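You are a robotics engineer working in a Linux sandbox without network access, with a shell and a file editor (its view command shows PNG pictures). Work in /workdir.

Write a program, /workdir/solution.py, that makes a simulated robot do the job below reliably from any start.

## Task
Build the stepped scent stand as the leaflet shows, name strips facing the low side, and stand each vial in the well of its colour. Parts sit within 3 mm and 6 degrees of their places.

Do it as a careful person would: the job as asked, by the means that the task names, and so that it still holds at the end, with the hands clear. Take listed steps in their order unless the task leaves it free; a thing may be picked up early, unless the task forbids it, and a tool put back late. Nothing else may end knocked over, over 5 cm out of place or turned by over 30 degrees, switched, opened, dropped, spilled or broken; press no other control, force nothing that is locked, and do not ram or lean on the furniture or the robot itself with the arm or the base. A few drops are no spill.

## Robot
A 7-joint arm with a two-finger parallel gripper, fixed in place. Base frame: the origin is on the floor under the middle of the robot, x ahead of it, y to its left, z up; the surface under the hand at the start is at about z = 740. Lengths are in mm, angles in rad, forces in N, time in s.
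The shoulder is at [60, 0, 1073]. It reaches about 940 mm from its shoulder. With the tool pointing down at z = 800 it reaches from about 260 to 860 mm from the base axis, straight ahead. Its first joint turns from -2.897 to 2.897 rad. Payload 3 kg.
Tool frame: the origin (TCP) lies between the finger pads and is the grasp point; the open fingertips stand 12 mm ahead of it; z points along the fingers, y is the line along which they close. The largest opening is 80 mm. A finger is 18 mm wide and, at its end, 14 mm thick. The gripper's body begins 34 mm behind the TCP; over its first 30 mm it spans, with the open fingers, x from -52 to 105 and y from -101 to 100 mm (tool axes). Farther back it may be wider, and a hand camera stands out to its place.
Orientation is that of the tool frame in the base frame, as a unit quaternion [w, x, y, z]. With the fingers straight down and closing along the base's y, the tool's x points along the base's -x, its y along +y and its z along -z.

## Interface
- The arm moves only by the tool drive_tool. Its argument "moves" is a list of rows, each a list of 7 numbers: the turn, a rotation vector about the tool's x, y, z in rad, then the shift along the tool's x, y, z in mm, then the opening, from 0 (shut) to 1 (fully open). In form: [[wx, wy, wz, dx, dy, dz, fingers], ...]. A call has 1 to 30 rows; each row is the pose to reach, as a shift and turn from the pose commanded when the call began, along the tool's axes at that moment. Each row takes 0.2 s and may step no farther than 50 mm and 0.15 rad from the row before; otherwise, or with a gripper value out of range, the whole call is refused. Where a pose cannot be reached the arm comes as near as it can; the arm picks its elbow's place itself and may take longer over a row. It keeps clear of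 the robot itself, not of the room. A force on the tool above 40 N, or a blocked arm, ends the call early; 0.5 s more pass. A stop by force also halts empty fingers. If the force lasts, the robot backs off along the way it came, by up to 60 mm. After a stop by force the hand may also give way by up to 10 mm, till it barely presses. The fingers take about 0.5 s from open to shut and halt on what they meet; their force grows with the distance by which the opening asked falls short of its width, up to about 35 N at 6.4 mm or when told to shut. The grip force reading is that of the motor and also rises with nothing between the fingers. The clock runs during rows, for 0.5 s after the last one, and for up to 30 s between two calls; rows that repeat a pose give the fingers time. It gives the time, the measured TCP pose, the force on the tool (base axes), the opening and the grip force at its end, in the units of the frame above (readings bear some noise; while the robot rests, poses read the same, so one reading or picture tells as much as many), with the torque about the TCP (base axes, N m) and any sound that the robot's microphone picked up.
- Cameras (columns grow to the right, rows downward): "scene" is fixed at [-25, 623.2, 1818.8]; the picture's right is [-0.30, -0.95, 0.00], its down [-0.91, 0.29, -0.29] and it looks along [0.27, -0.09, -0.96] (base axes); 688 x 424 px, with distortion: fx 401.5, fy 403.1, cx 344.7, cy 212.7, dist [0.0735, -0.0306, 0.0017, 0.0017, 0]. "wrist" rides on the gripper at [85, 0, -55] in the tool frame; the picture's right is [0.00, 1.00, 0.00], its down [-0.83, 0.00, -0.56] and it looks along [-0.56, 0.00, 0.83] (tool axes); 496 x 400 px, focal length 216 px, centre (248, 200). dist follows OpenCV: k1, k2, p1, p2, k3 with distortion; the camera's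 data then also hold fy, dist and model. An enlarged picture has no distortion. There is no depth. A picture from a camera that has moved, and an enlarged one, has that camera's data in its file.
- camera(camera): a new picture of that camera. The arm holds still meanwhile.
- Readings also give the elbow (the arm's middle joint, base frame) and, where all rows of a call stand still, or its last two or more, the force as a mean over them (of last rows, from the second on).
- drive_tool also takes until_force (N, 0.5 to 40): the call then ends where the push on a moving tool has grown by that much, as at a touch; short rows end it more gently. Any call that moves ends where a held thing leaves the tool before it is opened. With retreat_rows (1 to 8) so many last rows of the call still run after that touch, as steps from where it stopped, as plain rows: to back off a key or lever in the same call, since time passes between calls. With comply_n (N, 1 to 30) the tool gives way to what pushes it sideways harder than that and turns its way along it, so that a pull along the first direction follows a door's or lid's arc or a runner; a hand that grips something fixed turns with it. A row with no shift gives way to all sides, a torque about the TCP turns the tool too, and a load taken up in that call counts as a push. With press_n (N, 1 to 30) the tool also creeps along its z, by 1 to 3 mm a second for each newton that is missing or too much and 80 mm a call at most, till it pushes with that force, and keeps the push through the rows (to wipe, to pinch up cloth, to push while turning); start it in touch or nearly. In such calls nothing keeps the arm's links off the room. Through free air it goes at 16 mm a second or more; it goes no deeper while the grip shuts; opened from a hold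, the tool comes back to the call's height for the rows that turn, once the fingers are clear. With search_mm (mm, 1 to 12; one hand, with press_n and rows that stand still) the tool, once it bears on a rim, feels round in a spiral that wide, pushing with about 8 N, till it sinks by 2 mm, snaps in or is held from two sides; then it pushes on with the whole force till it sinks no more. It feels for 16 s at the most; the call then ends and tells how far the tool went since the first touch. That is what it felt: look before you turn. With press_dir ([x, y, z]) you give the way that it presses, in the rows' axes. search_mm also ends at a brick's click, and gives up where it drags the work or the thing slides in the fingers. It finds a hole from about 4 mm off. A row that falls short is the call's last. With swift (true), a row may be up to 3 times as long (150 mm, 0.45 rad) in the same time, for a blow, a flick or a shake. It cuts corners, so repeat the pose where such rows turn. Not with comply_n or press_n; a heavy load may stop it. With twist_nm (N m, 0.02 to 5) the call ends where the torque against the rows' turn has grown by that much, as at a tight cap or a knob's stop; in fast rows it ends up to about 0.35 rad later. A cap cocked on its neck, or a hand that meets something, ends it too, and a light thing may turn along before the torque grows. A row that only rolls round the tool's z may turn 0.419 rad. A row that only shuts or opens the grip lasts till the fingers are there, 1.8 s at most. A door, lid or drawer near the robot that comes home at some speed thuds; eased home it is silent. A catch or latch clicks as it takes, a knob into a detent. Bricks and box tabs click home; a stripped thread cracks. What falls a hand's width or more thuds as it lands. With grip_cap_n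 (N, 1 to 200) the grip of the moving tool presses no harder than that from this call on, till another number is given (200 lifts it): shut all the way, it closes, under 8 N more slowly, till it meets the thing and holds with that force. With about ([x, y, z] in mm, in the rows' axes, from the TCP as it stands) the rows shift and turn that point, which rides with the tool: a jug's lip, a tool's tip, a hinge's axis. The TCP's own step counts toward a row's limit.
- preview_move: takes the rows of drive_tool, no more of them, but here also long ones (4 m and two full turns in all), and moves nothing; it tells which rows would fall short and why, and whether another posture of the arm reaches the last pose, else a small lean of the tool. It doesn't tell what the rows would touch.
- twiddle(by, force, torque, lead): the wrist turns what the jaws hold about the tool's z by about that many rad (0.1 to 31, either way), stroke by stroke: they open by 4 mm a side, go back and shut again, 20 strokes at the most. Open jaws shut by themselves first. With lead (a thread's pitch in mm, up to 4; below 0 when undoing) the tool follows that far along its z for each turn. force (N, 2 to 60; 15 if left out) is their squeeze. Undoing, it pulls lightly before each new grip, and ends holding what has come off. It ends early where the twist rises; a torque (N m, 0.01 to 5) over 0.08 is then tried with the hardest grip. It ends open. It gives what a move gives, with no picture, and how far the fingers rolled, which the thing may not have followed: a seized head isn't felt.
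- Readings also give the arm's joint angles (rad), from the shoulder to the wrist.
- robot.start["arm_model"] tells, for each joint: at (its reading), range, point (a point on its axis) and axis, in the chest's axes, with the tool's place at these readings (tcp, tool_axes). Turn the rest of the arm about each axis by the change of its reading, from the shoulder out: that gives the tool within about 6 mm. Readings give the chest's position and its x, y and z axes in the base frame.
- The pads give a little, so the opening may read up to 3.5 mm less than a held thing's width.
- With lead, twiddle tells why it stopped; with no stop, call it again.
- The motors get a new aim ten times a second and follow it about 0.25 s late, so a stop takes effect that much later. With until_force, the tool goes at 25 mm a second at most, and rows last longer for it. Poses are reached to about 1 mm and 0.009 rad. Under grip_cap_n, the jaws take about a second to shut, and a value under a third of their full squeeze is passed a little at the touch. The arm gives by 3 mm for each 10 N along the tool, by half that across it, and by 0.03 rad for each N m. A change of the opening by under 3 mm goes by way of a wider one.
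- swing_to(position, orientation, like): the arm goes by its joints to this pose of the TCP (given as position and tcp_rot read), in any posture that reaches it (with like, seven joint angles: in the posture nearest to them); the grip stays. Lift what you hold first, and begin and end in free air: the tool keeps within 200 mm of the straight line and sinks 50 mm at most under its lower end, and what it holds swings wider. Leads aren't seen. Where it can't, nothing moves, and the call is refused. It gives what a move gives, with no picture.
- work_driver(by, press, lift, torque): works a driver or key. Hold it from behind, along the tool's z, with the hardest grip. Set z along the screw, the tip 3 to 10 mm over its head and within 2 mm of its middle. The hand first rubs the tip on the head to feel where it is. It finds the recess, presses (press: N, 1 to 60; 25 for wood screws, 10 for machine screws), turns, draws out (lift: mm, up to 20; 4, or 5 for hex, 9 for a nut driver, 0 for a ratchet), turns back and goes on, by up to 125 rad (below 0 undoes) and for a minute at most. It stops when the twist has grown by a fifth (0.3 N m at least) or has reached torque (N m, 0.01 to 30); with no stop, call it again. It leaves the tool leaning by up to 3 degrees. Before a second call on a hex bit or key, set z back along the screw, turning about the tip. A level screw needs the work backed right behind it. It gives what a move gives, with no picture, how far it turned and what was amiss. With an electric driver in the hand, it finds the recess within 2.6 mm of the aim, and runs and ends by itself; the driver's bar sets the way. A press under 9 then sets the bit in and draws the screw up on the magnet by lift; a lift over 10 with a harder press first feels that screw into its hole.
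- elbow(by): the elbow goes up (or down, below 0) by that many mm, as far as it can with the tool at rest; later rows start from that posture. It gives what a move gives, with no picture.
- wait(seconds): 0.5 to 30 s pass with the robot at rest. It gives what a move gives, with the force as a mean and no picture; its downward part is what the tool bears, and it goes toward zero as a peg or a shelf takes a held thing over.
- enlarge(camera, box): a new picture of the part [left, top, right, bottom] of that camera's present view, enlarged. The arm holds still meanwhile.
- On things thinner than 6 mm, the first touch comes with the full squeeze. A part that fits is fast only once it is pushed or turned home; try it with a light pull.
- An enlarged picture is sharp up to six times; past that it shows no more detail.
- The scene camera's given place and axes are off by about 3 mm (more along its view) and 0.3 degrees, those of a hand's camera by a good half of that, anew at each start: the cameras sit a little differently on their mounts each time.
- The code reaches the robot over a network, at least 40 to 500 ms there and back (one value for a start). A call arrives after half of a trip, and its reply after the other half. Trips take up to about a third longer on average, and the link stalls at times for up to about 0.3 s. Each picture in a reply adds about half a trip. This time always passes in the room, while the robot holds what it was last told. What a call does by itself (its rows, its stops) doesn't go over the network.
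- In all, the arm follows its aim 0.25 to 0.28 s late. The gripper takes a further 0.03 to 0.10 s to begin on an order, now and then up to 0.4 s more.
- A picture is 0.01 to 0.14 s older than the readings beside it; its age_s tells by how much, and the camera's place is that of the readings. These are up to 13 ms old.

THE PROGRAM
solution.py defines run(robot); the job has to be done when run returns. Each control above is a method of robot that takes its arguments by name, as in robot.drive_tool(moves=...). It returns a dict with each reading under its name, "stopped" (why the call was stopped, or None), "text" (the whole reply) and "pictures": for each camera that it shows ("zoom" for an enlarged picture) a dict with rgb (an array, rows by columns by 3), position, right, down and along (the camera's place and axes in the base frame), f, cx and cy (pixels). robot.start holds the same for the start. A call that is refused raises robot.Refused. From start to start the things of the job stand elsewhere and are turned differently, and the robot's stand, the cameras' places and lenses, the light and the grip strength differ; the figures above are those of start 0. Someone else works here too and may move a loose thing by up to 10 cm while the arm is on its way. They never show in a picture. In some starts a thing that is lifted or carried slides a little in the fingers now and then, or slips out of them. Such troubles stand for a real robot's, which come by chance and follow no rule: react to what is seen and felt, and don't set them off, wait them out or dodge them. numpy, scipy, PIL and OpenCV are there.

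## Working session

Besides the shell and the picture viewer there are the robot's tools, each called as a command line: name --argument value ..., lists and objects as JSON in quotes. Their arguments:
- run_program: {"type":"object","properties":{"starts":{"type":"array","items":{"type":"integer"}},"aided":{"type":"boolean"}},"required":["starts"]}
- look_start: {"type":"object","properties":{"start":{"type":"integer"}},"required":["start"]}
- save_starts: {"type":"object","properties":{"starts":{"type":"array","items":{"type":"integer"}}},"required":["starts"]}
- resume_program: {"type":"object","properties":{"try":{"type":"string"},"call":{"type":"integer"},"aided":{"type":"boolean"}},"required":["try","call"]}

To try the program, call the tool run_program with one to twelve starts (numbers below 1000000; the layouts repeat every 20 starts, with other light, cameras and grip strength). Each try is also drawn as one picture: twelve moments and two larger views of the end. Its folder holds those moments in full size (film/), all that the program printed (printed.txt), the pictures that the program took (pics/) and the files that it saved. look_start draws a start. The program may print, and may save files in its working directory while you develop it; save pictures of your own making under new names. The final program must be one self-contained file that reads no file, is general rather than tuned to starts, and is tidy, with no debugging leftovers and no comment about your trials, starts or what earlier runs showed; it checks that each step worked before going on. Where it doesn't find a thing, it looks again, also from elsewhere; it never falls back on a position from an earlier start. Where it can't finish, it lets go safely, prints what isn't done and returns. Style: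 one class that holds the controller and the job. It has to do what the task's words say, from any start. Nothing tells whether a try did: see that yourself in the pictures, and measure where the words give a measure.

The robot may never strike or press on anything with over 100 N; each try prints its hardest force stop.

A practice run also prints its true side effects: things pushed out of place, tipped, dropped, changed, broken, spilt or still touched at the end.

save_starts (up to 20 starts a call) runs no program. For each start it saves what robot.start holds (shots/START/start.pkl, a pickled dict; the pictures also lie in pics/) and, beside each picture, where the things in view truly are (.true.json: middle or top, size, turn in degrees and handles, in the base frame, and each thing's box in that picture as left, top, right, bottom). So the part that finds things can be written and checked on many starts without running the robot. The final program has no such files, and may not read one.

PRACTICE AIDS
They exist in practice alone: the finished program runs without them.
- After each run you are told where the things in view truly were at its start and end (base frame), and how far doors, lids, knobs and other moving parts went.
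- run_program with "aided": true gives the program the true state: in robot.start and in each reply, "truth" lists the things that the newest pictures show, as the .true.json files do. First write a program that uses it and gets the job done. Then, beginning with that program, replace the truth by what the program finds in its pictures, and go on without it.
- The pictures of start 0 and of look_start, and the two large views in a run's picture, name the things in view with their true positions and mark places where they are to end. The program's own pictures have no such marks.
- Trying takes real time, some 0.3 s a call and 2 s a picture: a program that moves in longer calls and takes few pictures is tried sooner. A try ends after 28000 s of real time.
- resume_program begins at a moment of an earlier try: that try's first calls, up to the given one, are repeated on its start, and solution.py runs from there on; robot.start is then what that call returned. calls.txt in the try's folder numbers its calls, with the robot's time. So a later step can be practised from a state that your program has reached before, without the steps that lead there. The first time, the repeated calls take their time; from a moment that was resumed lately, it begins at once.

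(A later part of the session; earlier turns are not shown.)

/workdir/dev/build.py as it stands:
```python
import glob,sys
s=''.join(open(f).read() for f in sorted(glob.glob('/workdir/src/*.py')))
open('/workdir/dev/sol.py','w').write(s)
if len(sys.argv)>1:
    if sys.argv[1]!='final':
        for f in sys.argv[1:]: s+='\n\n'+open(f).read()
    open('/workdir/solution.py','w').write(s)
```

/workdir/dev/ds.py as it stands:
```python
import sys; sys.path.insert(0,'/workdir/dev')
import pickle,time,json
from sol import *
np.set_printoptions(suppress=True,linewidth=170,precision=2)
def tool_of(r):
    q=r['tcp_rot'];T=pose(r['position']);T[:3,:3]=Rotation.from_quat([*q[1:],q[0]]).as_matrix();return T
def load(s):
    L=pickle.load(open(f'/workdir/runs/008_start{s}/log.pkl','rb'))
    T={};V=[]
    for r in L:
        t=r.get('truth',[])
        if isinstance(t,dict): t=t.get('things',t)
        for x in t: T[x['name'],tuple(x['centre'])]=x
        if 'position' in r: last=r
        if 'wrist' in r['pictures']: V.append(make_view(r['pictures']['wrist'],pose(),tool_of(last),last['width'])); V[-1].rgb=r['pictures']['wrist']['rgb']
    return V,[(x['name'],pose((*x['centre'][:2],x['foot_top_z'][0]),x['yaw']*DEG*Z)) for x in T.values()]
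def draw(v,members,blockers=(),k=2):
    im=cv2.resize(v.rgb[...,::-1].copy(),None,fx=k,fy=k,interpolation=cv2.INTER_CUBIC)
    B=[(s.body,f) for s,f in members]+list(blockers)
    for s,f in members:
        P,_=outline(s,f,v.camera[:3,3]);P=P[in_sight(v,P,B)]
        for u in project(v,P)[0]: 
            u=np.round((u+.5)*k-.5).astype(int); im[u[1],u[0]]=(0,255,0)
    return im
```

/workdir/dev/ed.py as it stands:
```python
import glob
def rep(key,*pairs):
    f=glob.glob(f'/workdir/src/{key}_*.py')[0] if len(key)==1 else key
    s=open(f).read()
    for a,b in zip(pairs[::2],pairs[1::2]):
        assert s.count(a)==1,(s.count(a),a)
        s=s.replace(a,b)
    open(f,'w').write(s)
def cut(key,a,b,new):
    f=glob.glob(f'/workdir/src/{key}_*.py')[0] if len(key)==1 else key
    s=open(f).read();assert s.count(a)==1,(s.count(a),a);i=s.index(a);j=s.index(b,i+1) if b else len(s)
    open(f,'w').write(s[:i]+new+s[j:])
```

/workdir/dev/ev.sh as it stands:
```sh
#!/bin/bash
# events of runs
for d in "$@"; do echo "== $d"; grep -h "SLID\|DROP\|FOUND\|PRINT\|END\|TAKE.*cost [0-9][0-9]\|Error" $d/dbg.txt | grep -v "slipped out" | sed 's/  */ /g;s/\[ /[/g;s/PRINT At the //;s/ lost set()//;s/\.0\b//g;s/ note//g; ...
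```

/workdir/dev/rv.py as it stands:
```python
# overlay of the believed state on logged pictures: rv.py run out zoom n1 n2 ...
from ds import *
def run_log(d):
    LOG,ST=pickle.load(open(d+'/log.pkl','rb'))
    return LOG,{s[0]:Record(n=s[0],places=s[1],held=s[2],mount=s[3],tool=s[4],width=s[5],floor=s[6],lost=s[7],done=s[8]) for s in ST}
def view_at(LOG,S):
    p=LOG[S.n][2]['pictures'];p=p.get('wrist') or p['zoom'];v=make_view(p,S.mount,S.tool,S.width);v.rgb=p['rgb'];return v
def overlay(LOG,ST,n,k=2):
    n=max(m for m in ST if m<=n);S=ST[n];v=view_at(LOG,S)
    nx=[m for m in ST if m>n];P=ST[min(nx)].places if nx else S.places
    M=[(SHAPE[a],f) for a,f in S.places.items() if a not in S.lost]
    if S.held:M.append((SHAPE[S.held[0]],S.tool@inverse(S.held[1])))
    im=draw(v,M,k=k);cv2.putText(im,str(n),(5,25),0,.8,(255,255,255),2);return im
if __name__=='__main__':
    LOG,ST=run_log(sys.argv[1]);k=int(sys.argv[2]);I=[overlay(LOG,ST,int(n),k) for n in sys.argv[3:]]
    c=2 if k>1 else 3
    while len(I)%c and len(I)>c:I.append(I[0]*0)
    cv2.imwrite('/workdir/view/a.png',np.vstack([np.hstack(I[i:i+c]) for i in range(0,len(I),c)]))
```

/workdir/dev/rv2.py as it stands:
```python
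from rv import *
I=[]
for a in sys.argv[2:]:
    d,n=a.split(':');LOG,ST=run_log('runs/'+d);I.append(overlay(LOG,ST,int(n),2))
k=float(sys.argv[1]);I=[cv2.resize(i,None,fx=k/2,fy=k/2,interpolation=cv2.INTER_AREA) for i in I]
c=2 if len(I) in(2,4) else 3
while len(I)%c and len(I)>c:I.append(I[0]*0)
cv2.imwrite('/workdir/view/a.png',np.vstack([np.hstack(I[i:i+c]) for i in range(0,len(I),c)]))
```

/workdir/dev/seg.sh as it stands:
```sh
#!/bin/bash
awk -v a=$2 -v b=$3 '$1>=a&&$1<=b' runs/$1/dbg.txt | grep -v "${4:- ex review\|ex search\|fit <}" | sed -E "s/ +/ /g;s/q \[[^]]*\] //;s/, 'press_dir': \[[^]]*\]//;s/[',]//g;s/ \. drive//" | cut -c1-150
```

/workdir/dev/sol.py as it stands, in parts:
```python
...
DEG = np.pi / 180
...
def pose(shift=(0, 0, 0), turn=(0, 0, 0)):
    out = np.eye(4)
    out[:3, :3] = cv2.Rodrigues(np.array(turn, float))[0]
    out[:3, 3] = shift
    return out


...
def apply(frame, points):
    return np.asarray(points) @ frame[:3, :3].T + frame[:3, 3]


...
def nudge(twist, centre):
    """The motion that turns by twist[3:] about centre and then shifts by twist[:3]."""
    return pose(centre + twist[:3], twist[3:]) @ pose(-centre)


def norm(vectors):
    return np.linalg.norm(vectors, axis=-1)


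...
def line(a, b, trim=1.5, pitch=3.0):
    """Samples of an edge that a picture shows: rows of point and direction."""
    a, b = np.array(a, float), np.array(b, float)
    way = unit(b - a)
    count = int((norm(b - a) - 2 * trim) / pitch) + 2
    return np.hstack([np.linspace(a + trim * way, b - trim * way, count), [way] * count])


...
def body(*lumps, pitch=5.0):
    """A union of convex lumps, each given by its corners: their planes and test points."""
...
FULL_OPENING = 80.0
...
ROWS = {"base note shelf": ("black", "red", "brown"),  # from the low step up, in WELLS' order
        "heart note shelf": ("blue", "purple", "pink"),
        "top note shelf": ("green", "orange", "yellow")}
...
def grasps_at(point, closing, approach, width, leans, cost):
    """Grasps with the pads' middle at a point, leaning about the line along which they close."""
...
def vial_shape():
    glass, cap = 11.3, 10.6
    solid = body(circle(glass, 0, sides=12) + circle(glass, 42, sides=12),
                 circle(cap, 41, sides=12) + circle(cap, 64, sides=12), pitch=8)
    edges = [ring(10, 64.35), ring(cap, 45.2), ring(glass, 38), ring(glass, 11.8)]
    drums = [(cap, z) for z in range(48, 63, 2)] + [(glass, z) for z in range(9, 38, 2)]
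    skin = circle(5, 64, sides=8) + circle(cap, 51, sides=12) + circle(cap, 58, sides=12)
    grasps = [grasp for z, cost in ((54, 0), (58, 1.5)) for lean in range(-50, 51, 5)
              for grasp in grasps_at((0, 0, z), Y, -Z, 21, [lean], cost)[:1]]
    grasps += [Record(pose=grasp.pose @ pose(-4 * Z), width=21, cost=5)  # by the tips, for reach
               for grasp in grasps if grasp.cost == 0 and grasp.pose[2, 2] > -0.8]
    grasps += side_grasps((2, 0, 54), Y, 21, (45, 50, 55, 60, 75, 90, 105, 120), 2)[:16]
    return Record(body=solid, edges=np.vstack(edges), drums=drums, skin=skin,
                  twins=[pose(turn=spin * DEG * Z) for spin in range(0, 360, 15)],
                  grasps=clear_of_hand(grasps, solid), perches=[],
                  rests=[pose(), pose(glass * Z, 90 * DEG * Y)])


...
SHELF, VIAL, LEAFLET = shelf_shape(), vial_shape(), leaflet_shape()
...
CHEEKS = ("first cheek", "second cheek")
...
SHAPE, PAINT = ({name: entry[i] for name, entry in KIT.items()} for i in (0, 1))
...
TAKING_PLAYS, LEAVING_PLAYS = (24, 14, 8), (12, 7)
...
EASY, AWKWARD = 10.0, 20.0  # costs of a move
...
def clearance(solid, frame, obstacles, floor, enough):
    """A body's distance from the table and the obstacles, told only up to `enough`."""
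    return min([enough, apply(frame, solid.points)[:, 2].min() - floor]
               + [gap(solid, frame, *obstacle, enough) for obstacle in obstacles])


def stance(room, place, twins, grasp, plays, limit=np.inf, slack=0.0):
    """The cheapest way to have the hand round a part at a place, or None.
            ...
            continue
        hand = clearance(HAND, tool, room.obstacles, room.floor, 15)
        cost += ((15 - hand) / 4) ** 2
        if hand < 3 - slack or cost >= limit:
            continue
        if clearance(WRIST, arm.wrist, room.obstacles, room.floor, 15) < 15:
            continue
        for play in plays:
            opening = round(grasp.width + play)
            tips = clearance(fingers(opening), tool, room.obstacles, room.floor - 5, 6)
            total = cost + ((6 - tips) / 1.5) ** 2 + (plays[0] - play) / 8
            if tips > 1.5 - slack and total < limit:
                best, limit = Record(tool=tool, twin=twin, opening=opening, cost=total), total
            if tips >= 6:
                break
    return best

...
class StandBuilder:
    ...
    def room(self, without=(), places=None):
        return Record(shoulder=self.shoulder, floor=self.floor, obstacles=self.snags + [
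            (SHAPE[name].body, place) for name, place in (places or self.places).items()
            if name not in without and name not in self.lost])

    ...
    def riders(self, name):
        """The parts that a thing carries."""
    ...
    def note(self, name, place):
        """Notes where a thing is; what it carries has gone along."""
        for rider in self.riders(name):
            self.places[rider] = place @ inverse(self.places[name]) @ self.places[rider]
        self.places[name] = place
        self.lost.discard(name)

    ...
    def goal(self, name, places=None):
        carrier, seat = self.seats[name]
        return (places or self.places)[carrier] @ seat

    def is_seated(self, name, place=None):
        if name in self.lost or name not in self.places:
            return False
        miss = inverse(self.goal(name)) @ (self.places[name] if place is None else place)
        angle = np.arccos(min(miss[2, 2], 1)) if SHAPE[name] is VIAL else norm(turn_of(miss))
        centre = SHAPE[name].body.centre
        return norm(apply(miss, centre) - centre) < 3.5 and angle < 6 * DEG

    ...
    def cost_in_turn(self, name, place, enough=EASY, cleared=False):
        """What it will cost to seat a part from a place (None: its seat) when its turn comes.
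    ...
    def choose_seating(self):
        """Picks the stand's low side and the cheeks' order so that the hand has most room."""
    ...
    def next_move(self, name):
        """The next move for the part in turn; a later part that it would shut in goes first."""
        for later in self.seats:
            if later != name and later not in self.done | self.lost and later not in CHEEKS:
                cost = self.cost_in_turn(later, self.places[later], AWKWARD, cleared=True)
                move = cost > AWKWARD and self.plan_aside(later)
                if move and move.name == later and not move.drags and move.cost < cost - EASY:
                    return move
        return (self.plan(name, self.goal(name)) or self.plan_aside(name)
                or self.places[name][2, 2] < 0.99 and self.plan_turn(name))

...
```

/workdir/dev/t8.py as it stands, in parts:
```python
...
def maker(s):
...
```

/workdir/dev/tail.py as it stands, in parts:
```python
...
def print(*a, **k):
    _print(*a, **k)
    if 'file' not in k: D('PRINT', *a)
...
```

run_program --starts '[211,1004,1149,1132,1155,201,206]'

```text
start 211: the program ran to its end; ended at 692 s after 395 calls; force stops 0; side effects: none; picture: runs/038_start211/film.png
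truly, at the start (base frame, mm): slotted base middle [593.0, 394.0, 751.0], turned -67.0 degrees; stepped cheek middle [722.0, 241.0, 799.0], turned -54.0 degrees; stepped cheek middle [760.0, 189.0, 799.0], turned -54.0 degrees; base note shelf middle [391.0, 577.0, 748.0], turned 45.0 degrees; brown scent vial middle [455.0, 235.0, 772.0], turned 168.0 degrees; red scent vial middle [411.0, 287.0, 772.0], turned 114.0 degrees; black scent vial middle [720.0, 48.0, 772.0], turned -42.0 degrees; heart note shelf middle [288.0, 619.0, 748.0], turned -118.0 degrees; pink scent vial middle [845.0, 176.0, 772.0], turned -80.0 degrees; purple scent vial middle [608.0, 62.0, 772.0], turned -92.0 degrees; blue scent vial middle [513.0, 146.0, 772.0], turned 112.0 degrees; top note shelf middle [366.0, 440.0, 748.0], turned 40.0 degrees; yellow scent vial middle [441.0, 169.0, 772.0], turned -114.0 degrees; orange scent vial middle [555.0, 178.0, 772.0], turned -177.0 degrees; green scent vial middle [664.0, -26.0, 772.0], turned 128.0 degrees
truly, at the end (base frame, mm): slotted base middle [593.0, 394.0, 751.0], turned -67.0 degrees; stepped cheek middle [557.0, 479.0, 805.0], turned -67.0 degrees; stepped cheek middle [629.0, 309.0, 805.0], turned -67.0 degrees; base note shelf middle [547.0, 374.0, 784.0], turned -67.0 degrees; brown scent vial middle [528.0, 423.0, 813.0], turned -4.0 degrees; red scent vial middle [548.0, 374.0, 813.0], turned -58.0 degrees; black scent vial middle [568.0, 327.0, 813.0], turned -19.0 degrees; heart note shelf middle [593.0, 394.0, 818.0], turned -67.0 degrees; pink scent vial middle [572.0, 441.0, 847.0], turned -72.0 degrees; purple scent vial middle [592.0, 393.0, 847.0], turned 110.0 degrees; blue scent vial middle [612.0, 346.0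, 847.0], turned -60.0 degrees; top note shelf middle [640.0, 413.0, 852.0], turned -67.0 degrees; yellow scent vial middle [620.0, 461.0, 881.0], turned -106.0 degrees; orange scent vial middle [640.0, 414.0, 881.0], turned -154.0 degrees; green scent vial middle [660.0, 366.0, 881.0], turned 165.0 degrees; leaflet middle [712.0, 665.0, 873.0], turned -47.0 degrees
The stand is built and filled.

start 1004: the program ran to its end; ended at 730 s after 411 calls; force stops 0; side effects: none; picture: runs/038_start1004/film.png
truly, at the start (base frame, mm): slotted base middle [259.0, 484.0, 751.0], turned -51.0 degrees; stepped cheek middle [417.0, 349.0, 799.0], turned -45.0 degrees; stepped cheek middle [462.0, 303.0, 799.0], turned -45.0 degrees; base note shelf middle [148.0, 761.0, 748.0], turned 46.0 degrees; brown scent vial middle [203.0, 299.0, 772.0], turned -162.0 degrees; red scent vial middle [278.0, 275.0, 772.0], turned 104.0 degrees; black scent vial middle [126.0, 405.0, 772.0], turned 141.0 degrees; heart note shelf middle [29.0, 778.0, 748.0], turned 65.0 degrees; pink scent vial middle [546.0, 293.0, 772.0], turned -165.0 degrees; purple scent vial middle [376.0, 554.0, 772.0], turned -47.0 degrees; blue scent vial middle [342.0, 223.0, 772.0], turned -101.0 degrees; top note shelf middle [123.0, 618.0, 748.0], turned 47.0 degrees; yellow scent vial middle [477.0, 243.0, 772.0], turned 155.0 degrees; orange scent vial middle [255.0, 228.0, 772.0], turned 6.0 degrees; green scent vial middle [157.0, 359.0, 772.0], turned 149.0 degrees; cheek rack middle [439.0, 326.0, 749.0], turned -45.0 degrees
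truly, at the end (base frame, mm): slotted base middle [259.0, 484.0, 751.0], turned -51.0 degrees; stepped cheek middle [317.0, 412.0, 805.0], turned 129.0 degrees; stepped cheek middle [202.0, 555.0, 805.0], turned 129.0 degrees; base note shelf middle [298.0, 515.0, 784.0], turned 129.0 degrees; brown scent vial middle [331.0, 474.0, 813.0], turned 132.0 degrees; red scent vial middle [298.0, 514.0, 813.0], turned 173.0 degrees; black scent vial middle [265.0, 555.0, 813.0], turned -15.0 degrees; heart note shelf middle [260.0, 484.0, 818.0], turned 129.0 degrees; pink scent vial middle [293.0, 444.0, 847.0], turned -156.0 degrees; purple scent vial middle [260.0, 484.0, 847.0], turned -68.0 degrees; blue scent vial middle [227.0, 525.0, 847.0], turned 103.0 degrees; top note shelf middle [221.0, 453.0, 852.0], turned 129.0 degrees; yellow scent vial middle [253.0, 413.0, 881.0], turned -165.0 degrees; orange scent vial middle [221.0, 453.0, 881.0], turned 45.0 degrees; green scent vial middle [188.0, 494.0, 881.0], turned 158.0 degrees; cheek rack middle [439.0, 326.0, 749.0], turned -45.0 degrees
At the first cheek: the first cheek does not go in.
At the red vial: the grasp no longer suits the red vial.
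At the brown vial: the grasp no longer suits the brown vial.
The stand is built and filled.

start 1149: the program ran to its end; ended at 839 s after 513 calls; force stops 0; side effects: none; picture: runs/038_start1149/film.png
truly, at the start (base frame, mm): slotted base middle [710.0, 393.0, 751.0], turned 44.0 degrees; stepped cheek middle [799.0, 270.0, 799.0], turned -35.0 degrees; stepped cheek middle [852.0, 233.0, 799.0], turned -35.0 degrees; base note shelf middle [481.0, 561.0, 748.0], turned 57.0 degrees; brown scent vial middle [703.0, 129.0, 772.0], turned -171.0 degrees; red scent vial middle [843.0, 78.0, 772.0], turned -59.0 degrees; black scent vial middle [633.0, 143.0, 772.0], turned 120.0 degrees; heart note shelf middle [395.0, 679.0, 748.0], turned -112.0 degrees; pink scent vial middle [575.0, 188.0, 772.0], turned 10.0 degrees; purple scent vial middle [922.0, 163.0, 772.0], turned 116.0 degrees; blue scent vial middle [716.0, 60.0, 772.0], turned 37.0 degrees; top note shelf middle [573.0, 504.0, 748.0], turned -136.0 degrees; yellow scent vial middle [542.0, 347.0, 772.0], turned 164.0 degrees; orange scent vial middle [767.0, 103.0, 772.0], turned -4.0 degrees; green scent vial middle [584.0, 245.0, 772.0], turned 23.0 degrees
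truly, at the end (base frame, mm): slotted base middle [710.0, 393.0, 751.0], turned 44.0 degrees; stepped cheek middle [776.0, 457.0, 805.0], turned 44.0 degrees; stepped cheek middle [644.0, 329.0, 805.0], turned 44.0 degrees; base note shelf middle [744.0, 357.0, 784.0], turned 44.0 degrees; brown scent vial middle [703.0, 129.0, 772.0], turned -171.0 degrees; red scent vial middle [843.0, 78.0, 772.0], turned -59.0 degrees; black scent vial middle [655.0, 176.0, 772.0], turned 119.0 degrees; heart note shelf middle [395.0, 679.0, 748.0], turned -112.0 degrees; pink scent vial middle [575.0, 188.0, 772.0], turned 10.0 degrees; purple scent vial middle [922.0, 163.0, 772.0], turned 116.0 degrees; blue scent vial middle [716.0, 60.0, 772.0], turned 37.0 degrees; top note shelf middle [573.0, 504.0, 748.0], turned -136.0 degrees; yellow scent vial middle [542.0, 347.0, 772.0], turned 164.0 degrees; orange scent vial middle [767.0, 103.0, 772.0], turned -4.0 degrees; green scent vial middle [584.0, 245.0, 772.0], turned 23.0 degrees; cheek rack middle [825.0, 251.0, 749.0], turned -35.0 degrees
Not done: heart note shelf, top note shelf, green vial, orange vial, yellow vial, blue vial, purple vial, pink vial, black vial, red vial, brown vial.

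start 1132: the program ran to its end; ended at 789 s after 467 calls; force stops 0; side effects: none; picture: runs/038_start1132/film.png
truly, at the start (base frame, mm): slotted base middle [402.0, 570.0, 751.0], turned 87.0 degrees; stepped cheek middle [582.0, 662.0, 799.0], turned 1.0 degrees; stepped cheek middle [646.0, 663.0, 799.0], turned 1.0 degrees; base note shelf middle [174.0, 544.0, 748.0], turned -97.0 degrees; brown scent vial middle [648.0, 421.0, 772.0], turned 85.0 degrees; red scent vial middle [654.0, 474.0, 772.0], turned -20.0 degrees; black scent vial middle [527.0, 464.0, 772.0], turned 96.0 degrees; heart note shelf middle [-4.0, 505.0, 748.0], turned 76.0 degrees; pink scent vial middle [520.0, 768.0, 772.0], turned 159.0 degrees; purple scent vial middle [385.0, 725.0, 772.0], turned 169.0 degrees; blue scent vial middle [640.0, 523.0, 772.0], turned -121.0 degrees; top note shelf middle [260.0, 565.0, 748.0], turned -94.0 degrees; yellow scent vial middle [427.0, 402.0, 772.0], turned -70.0 degrees; orange scent vial middle [764.0, 441.0, 772.0], turned -11.0 degrees; green scent vial middle [331.0, 420.0, 772.0], turned 17.0 degrees
truly, at the end (base frame, mm): slotted base middle [402.0, 570.0, 751.0], turned 87.0 degrees; stepped cheek middle [397.0, 478.0, 805.0], turned -93.0 degrees; stepped cheek middle [407.0, 662.0, 805.0], turned -93.0 degrees; base note shelf middle [353.0, 573.0, 784.0], turned -93.0 degrees; brown scent vial middle [355.0, 625.0, 813.0], turned 52.0 degrees; red scent vial middle [353.0, 573.0, 813.0], turned -68.0 degrees; black scent vial middle [350.0, 521.0, 813.0], turned -28.0 degrees; heart note shelf middle [403.0, 570.0, 818.0], turned -93.0 degrees; pink scent vial middle [406.0, 622.0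, 847.0], turned 125.0 degrees; purple scent vial middle [403.0, 571.0, 847.0], turned -104.0 degrees; blue scent vial middle [400.0, 519.0, 847.0], turned -4.0 degrees; top note shelf middle [452.0, 567.0, 852.0], turned -93.0 degrees; yellow scent vial middle [455.0, 620.0, 881.0], turned -103.0 degrees; orange scent vial middle [453.0, 568.0, 881.0], turned 15.0 degrees; green scent vial middle [450.0, 516.0, 881.0], turned 14.0 degrees; leaflet middle [329.0, 920.0, 873.0], turned -2.0 degrees
The stand is built and filled.

start 1155: the program ran to its end; ended at 632 s after 400 calls; force stops 0; side effects: none; picture: runs/038_start1155/film.png
truly, at the start (base frame, mm): slotted base middle [543.0, 382.0, 751.0], turned -52.0 degrees; stepped cheek middle [782.0, 265.0, 799.0], turned -49.0 degrees; stepped cheek middle [824.0, 217.0, 799.0], turned -49.0 degrees; base note shelf middle [398.0, 596.0, 748.0], turned 46.0 degrees; brown scent vial middle [755.0, 397.0, 772.0], turned -171.0 degrees; red scent vial middle [447.0, 264.0, 772.0], turned 179.0 degrees; black scent vial middle [755.0, 100.0, 772.0], turned -56.0 degrees; heart note shelf middle [289.0, 620.0, 748.0], turned 48.0 degrees; pink scent vial middle [625.0, 85.0, 772.0], turned 142.0 degrees; purple scent vial middle [801.0, 112.0, 772.0], turned -127.0 degrees; blue scent vial middle [587.0, 109.0, 772.0], turned 109.0 degrees; top note shelf middle [392.0, 486.0, 748.0], turned 47.0 degrees; yellow scent vial middle [716.0, 309.0, 772.0], turned 110.0 degrees; orange scent vial middle [556.0, 155.0, 772.0], turned 138.0 degrees; green scent vial middle [497.0, 201.0, 772.0], turned -103.0 degrees; leaflet middle [767.0, 614.0, 873.0], turned -53.0 degrees
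truly, at the end (base frame, mm): slotted base middle [543.0, 382.0, 751.0], turned -52.0 degrees; stepped cheek middle [488.0, 455.0, 805.0], turned -52.0 degrees; stepped cheek middle [600.0, 309.0, 805.0], turned -52.0 degrees; base note shelf middle [505.0, 352.0, 784.0], turned -52.0 degrees; brown scent vial middle [473.0, 393.0, 813.0], turned 166.0 degrees; red scent vial middle [505.0, 352.0, 813.0], turned 37.0 degrees; black scent vial middle [537.0, 310.0, 813.0], turned -34.0 degrees; heart note shelf middle [543.0, 382.0, 818.0], turned -52.0 degrees; pink scent vial middle [512.0, 423.0, 847.0], turned -17.0 degrees; purple scent vial middle [543.0, 381.0, 847.0], turned 75.0 degrees; blue scent vial middle [575.0, 341.0, 847.0], turned -48.0 degrees; top note shelf middle [584.0, 412.0, 852.0], turned -53.0 degrees; yellow scent vial middle [552.0, 454.0, 881.0], turned -48.0 degrees; orange scent vial middle [584.0, 412.0, 881.0], turned 145.0 degrees; green scent vial middle [615.0, 372.0, 881.0], turned -96.0 degrees; leaflet middle [767.0, 614.0, 873.0], turned -53.0 degrees
The stand is built and filled.

start 201: the program ran to its end; ended at 695 s after 394 calls; force stops 0; side effects: none; picture: runs/038_start201/film.png
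truly, at the start (base frame, mm): slotted base middle [638.0, 276.0, 751.0], turned -49.0 degrees; stepped cheek middle [840.0, 160.0, 799.0], turned -29.0 degrees; stepped cheek middle [896.0, 129.0, 799.0], turned -29.0 degrees; base note shelf middle [429.0, 444.0, 748.0], turned 41.0 degrees; brown scent vial middle [748.0, -44.0, 772.0], turned 59.0 degrees; red scent vial middle [510.0, 156.0, 772.0], turned -129.0 degrees; black scent vial middle [804.0, -77.0, 772.0], turned -29.0 degrees; heart note shelf middle [357.0, 567.0, 748.0], turned -142.0 degrees; pink scent vial middle [747.0, 22.0, 772.0], turned 117.0 degrees; purple scent vial middle [687.0, 5.0, 772.0], turned 40.0 degrees; blue scent vial middle [831.0, -26.0, 772.0], turned -5.0 degrees; top note shelf middle [482.0, 375.0, 748.0], turned 39.0 degrees; yellow scent vial middle [802.0, 314.0, 772.0], turned 107.0 degrees; orange scent vial middle [615.0, 75.0, 772.0], turned -82.0 degrees; green scent vial middle [448.0, 213.0, 772.0], turned 162.0 degrees
truly, at the end (base frame, mm): slotted base middle [638.0, 276.0, 751.0], turned -49.0 degrees; stepped cheek middle [578.0, 346.0, 805.0], turned 131.0 degrees; stepped cheek middle [698.0, 206.0, 805.0], turned 131.0 degrees; base note shelf middle [676.0, 308.0, 784.0], turned 131.0 degrees; brown scent vial middle [710.0, 269.0, 813.0], turned 69.0 degrees; red scent vial middle [676.0, 308.0, 813.0], turned 2.0 degrees; black scent vial middle [642.0, 347.0, 813.0], turned -169.0 degrees; heart note shelf middle [638.0, 276.0, 818.0], turned 131.0 degrees; pink scent vial middle [672.0, 238.0, 847.0], turned 158.0 degrees; purple scent vial middle [639.0, 277.0, 847.0], turned 75.0 degrees; blue scent vial middle [605.0, 316.0, 847.0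], turned 35.0 degrees; top note shelf middle [600.0, 243.0, 852.0], turned 131.0 degrees; yellow scent vial middle [634.0, 203.0, 881.0], turned 147.0 degrees; orange scent vial middle [601.0, 243.0, 881.0], turned -86.0 degrees; green scent vial middle [566.0, 283.0, 881.0], turned 158.0 degrees; leaflet middle [798.0, 541.0, 873.0], turned -43.0 degrees
The stand is built and filled.

start 206: the program ran to its end; ended at 1104 s after 491 calls; force stops 0; side effects: none; picture: runs/038_start206/film.png
truly, at the start (base frame, mm): slotted base middle [472.0, 501.0, 751.0], turned -45.0 degrees; stepped cheek middle [674.0, 448.0, 799.0], turned -61.0 degrees; stepped cheek middle [705.0, 392.0, 799.0], turned -61.0 degrees; base note shelf middle [278.0, 712.0, 748.0], turned 38.0 degrees; brown scent vial middle [314.0, 485.0, 772.0], turned -132.0 degrees; red scent vial middle [601.0, 630.0, 772.0], turned 136.0 degrees; black scent vial middle [755.0, 332.0, 772.0], turned 10.0 degrees; heart note shelf middle [164.0, 739.0, 748.0], turned -148.0 degrees; pink scent vial middle [391.0, 336.0, 772.0], turned -168.0 degrees; purple scent vial middle [527.0, 314.0, 772.0], turned 108.0 degrees; blue scent vial middle [584.0, 229.0, 772.0], turned -92.0 degrees; top note shelf middle [328.0, 614.0, 748.0], turned -151.0 degrees; yellow scent vial middle [574.0, 125.0, 772.0], turned -25.0 degrees; orange scent vial middle [648.0, 178.0, 772.0], turned 7.0 degrees; green scent vial middle [636.0, 567.0, 772.0], turned -103.0 degrees
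truly, at the end (base frame, mm): slotted base middle [472.0, 501.0, 751.0], turned -45.0 degrees; stepped cheek middle [537.0, 435.0, 805.0], turned 135.0 degrees; stepped cheek middle [407.0, 566.0, 805.0], turned 135.0 degrees; base note shelf middle [508.0, 535.0, 784.0], turned 135.0 degrees; brown scent vial middle [341.0, 413.0, 772.0], turned 104.0 degrees; red scent vial middle [626.0, 574.0, 751.0], turned 50.0 degrees; black scent vial middle [470.0, 571.0, 813.0], turned -158.0 degrees; heart note shelf middle [473.0, 501.0, 818.0], turned 135.0 degrees; pink scent vial middle [510.0, 465.0, 847.0], turned -168.0 degrees; purple scent vial middle [473.0, 501.0, 847.0], turned 78.0 degrees; blue scent vial middle [435.0, 538.0, 847.0], turned -77.0 degrees; top note shelf middle [437.0, 465.0, 852.0], turned 135.0 degrees; green scent vial middle [401.0, 503.0, 881.0], turned -88.0 degrees; cheek rack middle [689.0, 420.0, 749.0], turned -61.0 degrees; leaflet middle [663.0, 753.0, 873.0], turned -47.0 degrees
At the second cheek: the second cheek does not go in.
At the second cheek: the second cheek does not go in.
At the red vial: the red vial slipped out.
At the red vial: the red vial cannot be got at.
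At the red vial: the red vial cannot be got at.
At the red vial: the red vial cannot be got at.
At the red vial: the red vial cannot be got at.
At the red vial: the red vial cannot be got at.
At the red vial: the red vial cannot be got at.
At the red vial: the red vial cannot be got at.
At the red vial: the red vial cannot be got at.
At the red vial: the red vial cannot be got at.
At the red vial: the red vial cannot be got at.
At the red vial: the red vial cannot be got at.
At the red vial: the red vial cannot be got at.
At the red vial: the red vial cannot be got at.
At the red vial: the red vial cannot be got at.
Not done: red vial, brown vial.
```

```bash
cd /workdir; dev/ev.sh runs/038_*
```

```text
== runs/038_start1004
74 first cheek: the first cheek does not go in.
141 TAKE top shelf cost 14.7 [-100.5 0. 15.5] tilt 10 10 open 68
347 red vial: the grasp no longer suits the red vial.
374 brown vial: the grasp no longer suits the brown vial.
411 PRINT The stand is built and filled.
411 END real 788 cpu 93
== runs/038_start1132
56 TAKE pink vial cost 35.1 [-4.5 0. 55.7] tilt 55 55 open 45
112 TAKE second cheek cost 29.4 [0. -16.3 51.9] tilt 50 50 open 33
467 PRINT The stand is built and filled.
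467 END real 774 cpu 97
== runs/038_start1149
51 TAKE first cheek cost 12.1 [-1. 50. 89.8] tilt 20 20 open 74
336 SLID 0.64 88 [-0.8 -0.3 0.3] [-0.1 2.4 0. ]
513 PRINT Not done: heart shelf top shelf green vial orange vial yellow vial blue vial purple vial pink vial black vial red vial brown vial.
513 END real 959 cpu 213
== runs/038_start1155
400 PRINT The stand is built and filled.
400 END real 668 cpu 86
== runs/038_start201
26 TAKE second cheek cost 15.9 [0. -1.5 64.6] tilt 30 30 open 33
394 PRINT The stand is built and filled.
394 END real 710 cpu 87
== runs/038_start206
75 second cheek: the second cheek does not go in.
77 SLID 0.64 114 [0.3 -0.2 -0.5] [-0.1 2.3 0.1]
413 red vial: the red vial cannot be got at.
491 PRINT Not done: red vial brown vial.
491 END real 2450 cpu 1629
== runs/038_start211
395 PRINT The stand is built and filled.
395 END real 729 cpu 83
```

```bash
cd /workdir && cp dev/keep/final1.py solution.py; grep "TAKE\|PUT" runs/038_start1149/dbg.txt | sed 's/  */ /g' | cut -c1-70 | head -24; grep "TAKE\|PUT\|slipped" runs/038_start206/dbg.txt | tail -4; python3 dev/rv2.py 1.1 038_start206:411 038_start206:413 038_start206:420
```

```text
28 TAKE black vial cost 0.0 [ 0. 0. 57.] tilt 0 0 open 45
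40 PUT black vial [654.7 175.6 739.4]
51 TAKE first cheek cost 12.1 [-1. 50. 89.8] tilt 20 20 open 74
62 PUT first cheek seat
77 TAKE second cheek cost 4.9 [ 0. -1. 64.8] tilt 20 20 open 33
89 PUT second cheek seat
101 TAKE black vial cost 0.0 [ 0. 0. 57.] tilt 0 0 open 45
116 PUT black vial [654.7 175.6 739.4]
127 TAKE base note shelf cost 0.1 [ 0. 0. 15.] tilt 0 0 open 68
139 PUT base note shelf seat
154 TAKE black vial cost 0.0 [ 0. 0. 57.] tilt 0 0 open 45
166 PUT black vial [654.7 175.6 739.4]
178 TAKE black vial cost 0.0 [ 0. 0. 57.] tilt 0 0 open 45
190 PUT black vial [654.7 175.6 739.4]
201 TAKE black vial cost 0.0 [ 0. 0. 57.] tilt 0 0 open 45
213 PUT black vial [654.7 175.6 739.4]
224 TAKE black vial cost 0.0 [ 0. 0. 57.] tilt 0 0 open 45
236 PUT black vial [654.7 175.6 739.4]
247 TAKE black vial cost 0.0 [ 0. 0. 57.] tilt 0 0 open 45
260 PUT black vial [654.7 175.6 739.4]
271 TAKE black vial cost 0.0 [ 0. 0. 57.] tilt 0 0 open 45
283 PUT black vial [654.7 175.6 739.4]
294 TAKE black vial cost 0.0 [ 0. 0. 57.] tilt 0 0 open 45
306 PUT black vial [654.7 175.6 739.4]
367 TAKE black vial  cost 2.6 [ 0.8  0.  56.9] tilt 15 15 open 45
379 PUT black vial seat
391 TAKE red vial  cost 3.6 [ 0.8  0.  56.9] tilt 15 15 open 45
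406 PRINT At the red vial: the red vial slipped out.
```

View /workdir/view/a.png

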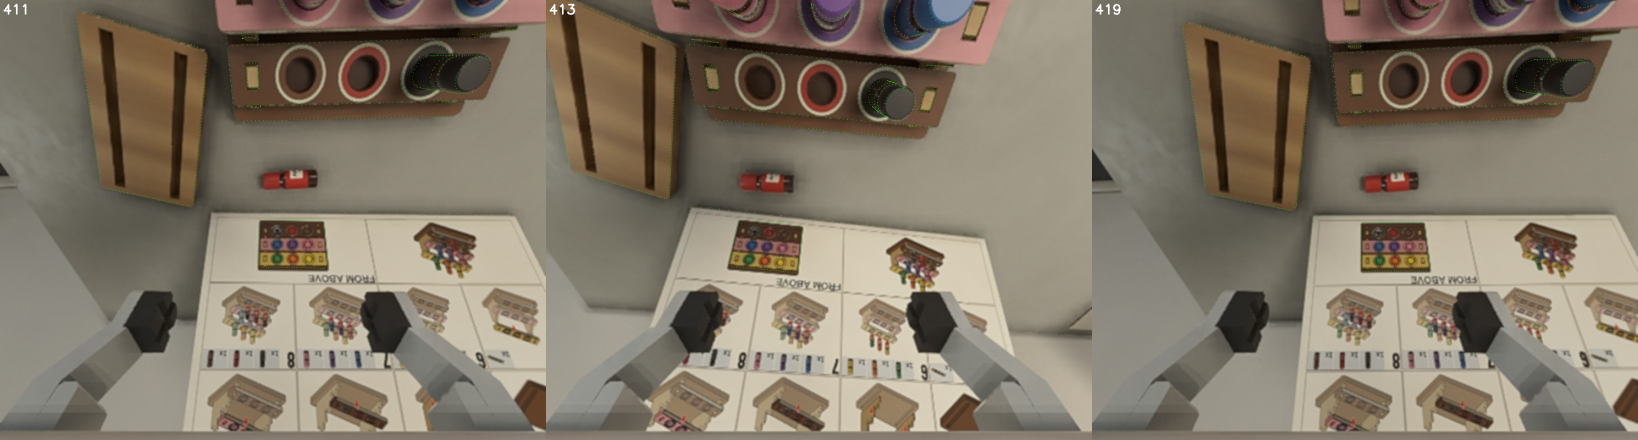

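```bash
cd /workdir && cat dev/t8.py; ls dev; dev/seg.sh 038_start206 402 408 " ex \|fit <"
```

```text
# offline dry run of the planner
from plan_draw import *
import sol,os
L=pickle.load(open('dev/layouts.pkl','rb'))
def maker(s):
    B=StandBuilder(Record(start=pickle.load(open(f'shots/{s%20}/start.pkl','rb')),Refused=KeyError));ch=list(CHEEKS)
    for n,f in L[s%20]:
        n={'slotted base':'base','cheek rack':'rack'}.get(n,n.replace(' scent',''))
        if 'leaflet' in n:n='leaflet'
        if n=='stepped cheek':n=ch.pop()
        if n in KIT:B.places[n]=f
    B.lost=set()
    feet=np.vstack([apply(p,b.points)[:,:2] for b,p in B.room().obstacles])
    B.table=Record(views=[],things=[],rim=ConvexHull(feet).equations)
    return B
sol.colours_at=lambda *a:np.zeros((0,3))
def dry(B):
    o=[]
    for name in B.seats:
        for k in range(6):
            if name in B.done:break
            m=B.next_move(name)
            if not m:o.append(name[:3]+':XXXX');B.places[name]=B.goal(name);B.done.add(name);break
            B.opening=B.width=m.take.opening;rm=B.room();ld=B.load()
            r1=route(rm,ld,free_above(rm,ld,B.aim),free_above(rm,ld,m.take.tool))
            B.held=Record(name=m.name,pose=m.grasp.pose);rm=B.room([m.name]);ld=B.load();B.held=None
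            r2=route(rm,ld,free_above(rm,ld,m.take.tool),free_above(rm,ld,m.put.tool));B.aim=m.put.tool
            w=''
            for r in (r1,r2):
                if r is None:w+='NOROUTE';continue
                A=[posture(B.shoulder,t) for t in r]
                if min(a.spare for a in A)<5 or min(a.bend for a in A)<.12 or max(a.twist for a in A)>2:w+='(!sp%.0f b%.2f t%.1f)'%(min(a.spare for a in A),min(a.bend for a in A),max(a.twist for a in A))
            B.places[m.name]=m.goal
            seated=m.name==name and B.is_seated(name)
            if seated:B.done.add(name)
            if not seated or m.cost>7 or w:o.append('%s%s:%.0f/%d%s'%('' if seated else 'DRAG-' if m.drags else 'PARK-',m.name[:3],m.cost,round(tilt_of(m.take.tool)/DEG),w))
        else:o.append('LOOP')
    return o
if __name__=='__main__':
  for s in map(int,sys.argv[1:]):
    t0=time.time();B=maker(s);B.choose_seating();t1=time.time()
    print(s,' '.join(dry(B)),'%.0f+%.0fs'%(t1-t0,time.time()-t1),flush=True)
a1.py
a2.py
a3.py
a4.py
a5.py
ba.py
build.py
chaos.py
col.pkl
col2.pkl
ds.py
ed.py
ev.sh
ins.py
keep
layouts.pkl
layouts.py
mont.py
pc.py
pd2.py
plan_draw.py
pm.py
pp.py
puts.sh
pv.py
rv.py
rv2.py
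seg.sh
sol.py
stats.py
survey.py
survey2.py
t1.py
t10.py
t11.py
t12.py
t13.py
t14.py
t15.py
t16.py
t17.py
t18.py
t19.py
t2.py
t20.py
t21.py
t22.py
t23.py
t24.py
t25.py
t26.py
t27.py
t28.py
t29.py
t3.py
t30.py
t31.py
t4.py
t5.py
t6.py
t7.py
t8.py
t9.py
tail.py
x1.py
x2.py
x3.py
xlib.py
402 1 [600.8 629.2 820.0] F [0.3 -0.7 -0.4] w 44.5 t 627.2 
402 settled 2 [-0.3 -0.2 -0.4] [-0.1 -0.2 -0.1]
403 8 {until_force: 5} [600.3 630.4 797.1] F [-0.3 0.2 0.0] w 44.5 t 629.4 
403 lowered None over 0.7 [ -0.5 1.2 -22.9] [-0. 0.1 0. ]
405 2 [599.9 630.5 797.6] F [-0.2 0.3 -0.1] w 21.0 t 630.7 
406 12 [601.6 628.2 905.3] F [-0.2 0.0 0.0] w 0.1 t 633.9 stopped in row 12: the held thing left the tool; the commanded pose is now the measured one 
406 PRINT At the red vial: the red vial slipped out.
407 8 [601.7 627.2 939.0] F [0.7 -0.1 0.2] w 0.1 t 636.1 
408 7 [509.5 625.0 971.6] F [1.0 0.6 0.1] w 79.5 t 638.0 
```

```bash
cd /workdir/dev && PYTHONPATH=. python3 - <<'E'
from ed import *
rep('e','opening = round(grasp.width + play)','opening = round(min(grasp.width + play, FULL_OPENING))')
rep('c','''105, 120), 2)[:16]
''','''105, 120), 2)[:16]
    grasps += grasps_at((2, 0, 32), Z, -X, 64, [0], 6)  # by its ends, as it lies in a narrow lane
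''')
rep('f','''                if move and move.name == later and not move.drags and move.cost < cost - EASY:
                    return move
''','''                if move and move.name == later and not move.drags and cost - EASY > max(
                        move.cost, self.cost_in_turn(later, move.goal)):
                    return move
''')
E
cd ..; python3 dev/build.py; cat > dev/t32.py <<'E'
# planner fuzz: t32.py MODE first last   (MODE: noise, vial, board, shove)
from t8 import *
def advance(B,name,o,limit=8):
    for k in range(limit):
        m=B.next_move(name)
        if not m:o.append(name[:5]+':XXXX');break
        B.places[m.name]=m.goal;seated=m.name==name and B.is_seated(name)
        if not seated or m.cost>20:o.append('%s%s:%.0f%s'%('' if seated else 'D-' if m.drags else 'P-',m.name[:3],m.cost,'e'*(m.grasp.width==64)))
        if seated:break
    else:o.append('LOOP')
    B.places[name]=B.goal(name);B.done.add(name)
def setup(mode,s):
    R=np.random.default_rng(s);B=maker(s)
    for n in B.places:
        if n not in CHEEKS:B.note(n,pose(R.normal(0,6 if n=='leaflet' else .8,3)*(1,1,0))@B.places[n])
    B.choose_seating();order=list(B.seats)
    if mode=='noise':return B,order,''
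    i=R.integers(5,14) if mode=='vial' else R.integers(0,5) if mode=='board' else R.integers(0,14);name=order[i]
    for n in order[:i]:advance(B,n,[])
    what=name if mode!='shove' else 'base' if R.random()<.35 else 'rack' if name in CHEEKS else name
    sh=SHAPE[what];old=B.places[what]
    for _ in range(999):
        d=R.normal(size=3)*(1,1,0);d*=R.uniform(20,100)/norm(d)
        if mode=='shove':p=pose(d)@old@pose(turn=R.normal(0,.15)*Z)
        else:
            at=old[:3,3]+(B.goal(name)-old)[:3,3]*max(R.uniform(-1,1),0)+d;at[2]=740
            p=pose(at,R.uniform(0,6.28)*Z)@sh.rests[0 if name in ROWS and R.random()<.6 else R.integers(1,len(sh.rests))]
        if clearance(sh.body,p,B.room([what,*B.riders(what)]).obstacles,-np.inf,9)>=(8 if mode=='shove' else 0) and max(B.table.rim@(*p[:2,3],1))<20:break
    else:p=old
    B.note(what,p)
    return B,order[i:] if mode=='shove' else [name],'%s@%d r%.0f up%.0f'%(what[:9],i,norm((p[:3,3]-B.shoulder)[:2]),p[2,2])
if __name__=='__main__':
    mode=sys.argv[1];bad=n=0
    for s in (range(int(sys.argv[2]),int(sys.argv[3])) if sys.argv[2]!='-' else map(int,sys.argv[3:])):
        B,names,txt=setup(mode,s);o=[];t=time.time()
        for name in names:advance(B,name,o)
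        o=' '.join(o);fail='XX' in o or 'LOOP' in o;bad+=fail;n+=1
        if fail or o.count('-')>3 or sys.argv[2]=='-':print(s,txt,o,'%.0fs'%(time.time()-t),flush=True)
    print(mode,'bad',bad,'of',n)
E
export OMP_NUM_THREADS=1; (python3 dev/t32.py noise 0 40;python3 dev/t32.py shove 0 60) > /tmp/a.txt 2>&1 & python3 dev/t32.py vial 0 100 > /tmp/b.txt 2>&1; wait; cat /tmp/a.txt /tmp/b.txt
```

```text
Still running in the background as job /tmp/bash_jobs.1000/c0a5ab6584b4 (pid 11198).
```

```bash
sleep 240; cat /tmp/a.txt /tmp/b.txt
```

```text
noise bad 0 of 40
12 rack@1 r878 up1 first:XXXX 5s
38 base@2 r772 up1 top n:XXXX 29s
56 green via@5 r925 up1 green:XXXX 15s
1 black via@11 r663 up0 black:XXXX 175s
2 pink vial@10 r453 up0 pink :XXXX 230s
6 black via@11 r750 up0 black:XXXX 126s
11 pink vial@10 r823 up0 pink :XXXX 112s
14 black via@11 r738 up0 black:XXXX 215s
```

```bash
cd /workdir; kill -- -11198; cat dev/plan_draw.py; cat > dev/t33.py <<'E'
from t32 import *
def pic(B,name,txt):
    im=np.full((400,400,3),255,np.uint8);c=B.places[name][:2,3]
    def px(P):return np.int32(np.c_[200-(P[:,1]-c[1])*.6,200-(P[:,0]-c[0])*.6])
    for n,p in B.places.items():
        for i,l in enumerate(SHAPE[n].body.lumps):cv2.polylines(im,[cv2.convexHull(px(apply(p,l)))],True,(0,0,255) if n==name else (0,160,160) if n=='top note shelf' else (90,90,90),2 if n==name and i==1 else 1)
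    cv2.line(im,(200,200),tuple(px(B.shoulder[None])[0].tolist()),(255,200,200));cv2.putText(im,txt,(3,14),0,.5,0);return im
I=[]
for a in sys.argv[1:]:
    m,s=a.split(':');B,N,txt=setup(m,int(s));I.append(pic(B,N[0] if m!='shove' or 'base' not in txt else 'base',a+' '+txt))
while len(I)%4:I.append(I[0]*0)
cv2.imwrite('view/a.png',np.vstack([np.hstack(I[i:i+4]) for i in range(0,len(I),4)]))
E
python3 dev/t33.py vial:1 vial:2 vial:6 vial:11 vial:14 shove:12 shove:38 shove:56
```

```text
from ds import *
SH={'slotted':BASE,'rack':RACK,'shelf':SHELF,'vial':VIAL,'leaflet':LEAFLET,'stepped':CHEEK}
def shape(n):
    for k in SH:
        if k in n: return SH[k]
COL=dict(black=(0,0,0),red=(0,0,255),brown=(40,70,120),blue=(255,0,0),purple=(200,0,140),pink=(200,150,255),green=(0,160,0),orange=(0,140,255),yellow=(0,220,230))
def draw_plan(T,title,k=0.42):
    im=np.full((int(1150*k),int(1150*k),3),255,np.uint8)
    px=lambda P:np.round(np.c_[(1000-P[:,1]),(1050-P[:,0])]*k).astype(np.int32)
    for r in (300,500,700,800,900): cv2.circle(im,tuple(map(int,px(np.array([[60,0]]))[0])),int(r*k),(220,220,220))
    for n,f in T:
        s=shape(n);c=(150,150,150)
        for kk in COL:
            if kk in n:c=COL[kk]
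        if 'base note' in n:c=COL['brown']
        if 'heart' in n:c=COL['pink']
        if 'top note' in n:c=COL['yellow']
        if s is None: cv2.circle(im,tuple(map(int,px(f[None,:3,3])[0])),6,(0,0,0));continue
        h=cv2.convexHull(px(apply(f,s.body.points)))
        if s in (VIAL,SHELF) if False else (s is VIAL or s is SHELF): cv2.fillConvexPoly(im,h,c)
        else: cv2.polylines(im,[h],True,(60,60,60))
        if s is SHELF or s is LEAFLET or s is CHEEK: cv2.polylines(im,[px(apply(f,[[0,0,0],[0,-50,0]]))],False,(0,0,0))
    cv2.putText(im,title,(5,20),0,.7,(0,0,0))
    return im
if __name__=='__main__':
    L=pickle.load(open('dev/layouts.pkl','rb'))
    I=[draw_plan(L[s],str(s),.33) for s in range(20)]
    cv2.imwrite('view/plans.png',np.vstack([np.hstack(I[i:i+5]) for i in range(0,20,5)]))
    for s in range(20): print(s,len(L[s]),[n for n,f in L[s] if shape(n) is None])
```

View /workdir/view/a.png

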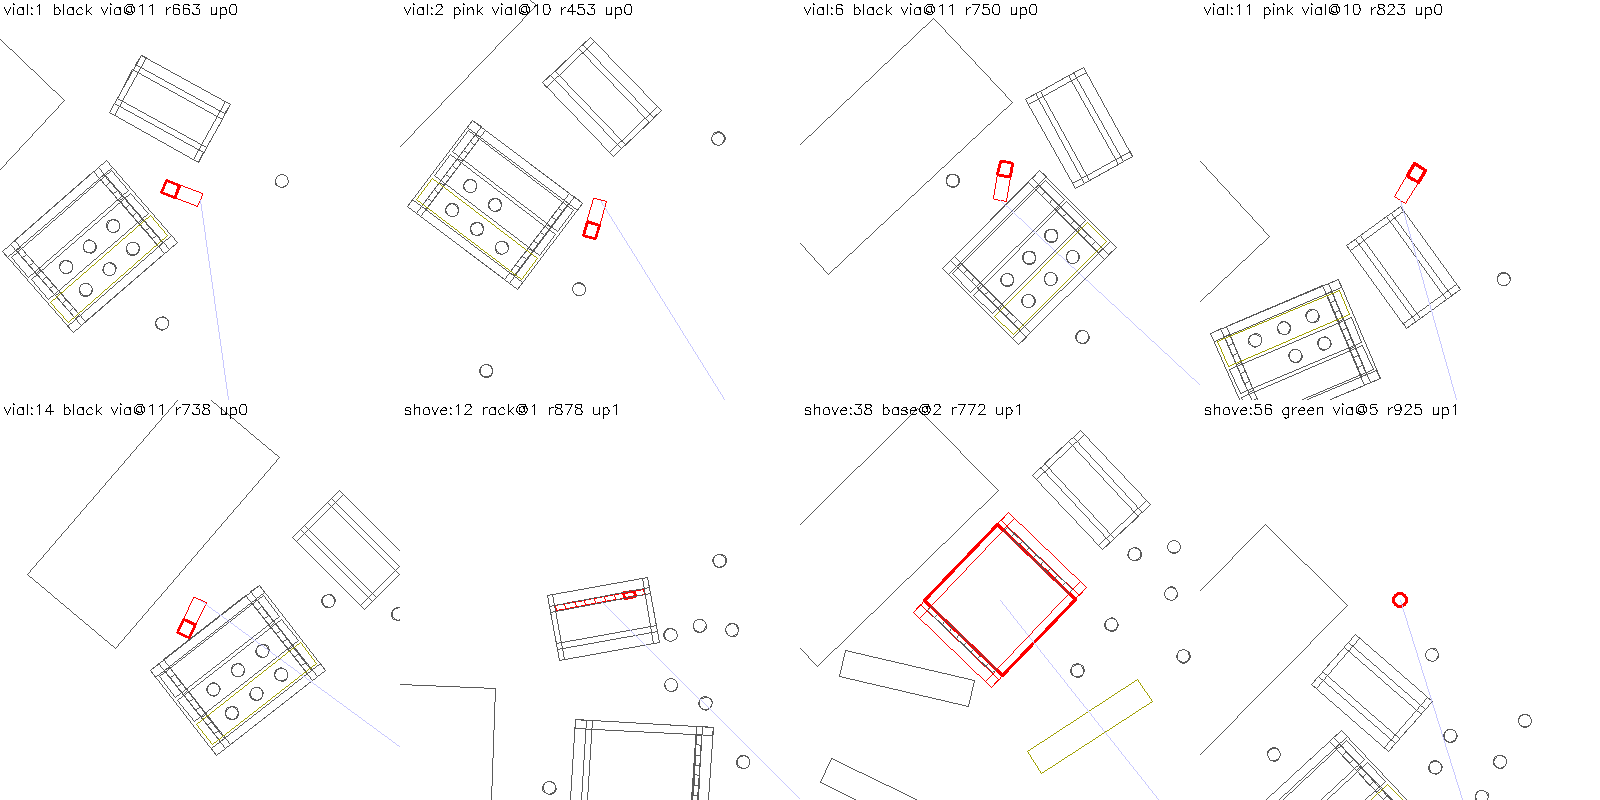

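```bash
cd /workdir; cat > dev/t34.py <<'E'
from t32 import *
def skew(z,d,leans,w,cl=Y):
    return [Record(pose=nudge(np.r_[0,0,0,s*d*DEG*X],z*Z)@g.pose,width=w,cost=9) for g in grasps_at((2,0,z),cl,-X,w,leans,0) for s in (-1,1)]
LE=(0,-15,15,-30,30,-45,45)
FAM=[('old',[g for g in VIAL.grasps if g.width<60]),('ends',[g for g in VIAL.grasps if g.width>60]),
('body',[g for z in (32,12) for g in grasps_at((2,0,z),Y,-X,22,LE,0)]+grasps_at((2,0,54),Y,-X,21,(-45,45),0)),('sk15',skew(32,15,LE,28)),('sk30',skew(32,30,LE,36)),('sk45',skew(32,45,LE,50)),('sk60',skew(32,60,LE,64)),('skend',[g for z in (12,52) for d,w in((15,28),(30,36),(45,50)) for g in skew(z,d,LE,w)])]
from collections import Counter
C=Counter();bad=[]
for s in range(int(sys.argv[1]),int(sys.argv[2])):
    B=maker(s);B.choose_seating();R=np.random.default_rng(s)
    for name in B.seats:
        old=B.places[name]
        for k in range(2*(SHAPE[name] is VIAL)):
            for _ in range(999):
                d=R.normal(size=3)*(1,1,0);d*=R.uniform(0,90)/norm(d)
                at=old[:3,3]+(B.goal(name)-old)[:3,3]*max(R.uniform(-1,1),0)+d;at[2]=740
                p=pose(at,R.uniform(0,6.28)*Z)@VIAL.rests[1]
                if clearance(VIAL.body,p,B.room([name]).obstacles,-np.inf,9)>=0 and max(B.table.rim@(*p[:2,3],1))<20:break
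            room=B.room([n for n in B.places if SHAPE[n] is VIAL and n not in B.done])
            f=next((f for f,G in FAM if any(stance(room,p,VIAL.twins,g,TAKING_PLAYS) for g in G)),'none');C[f]+=1
            if f=='none':bad.append('%d:r%.0f'%(s,norm((p[:3,3]-B.shoulder)[:2])))
        B.places[name]=B.goal(name);B.done.add(name)
print(dict(C),*bad)
E
export OMP_NUM_THREADS=1; python3 dev/t34.py 0 10 & python3 dev/t34.py 10 20; wait
```

```text
{'old': 139, 'ends': 20, 'body': 6, 'sk45': 1, 'skend': 5, 'none': 5, 'sk60': 3, 'sk15': 1} 3:r935 6:r659 7:r904 9:r878 9:r885
{'old': 133, 'body': 12, 'ends': 15, 'none': 14, 'sk30': 2, 'skend': 3, 'sk45': 1} 12:r781 12:r811 12:r901 12:r921 13:r778 15:r776 15:r773 16:r866 16:r899 17:r926 19:r887 19:r917 19:r855 19:r824
```

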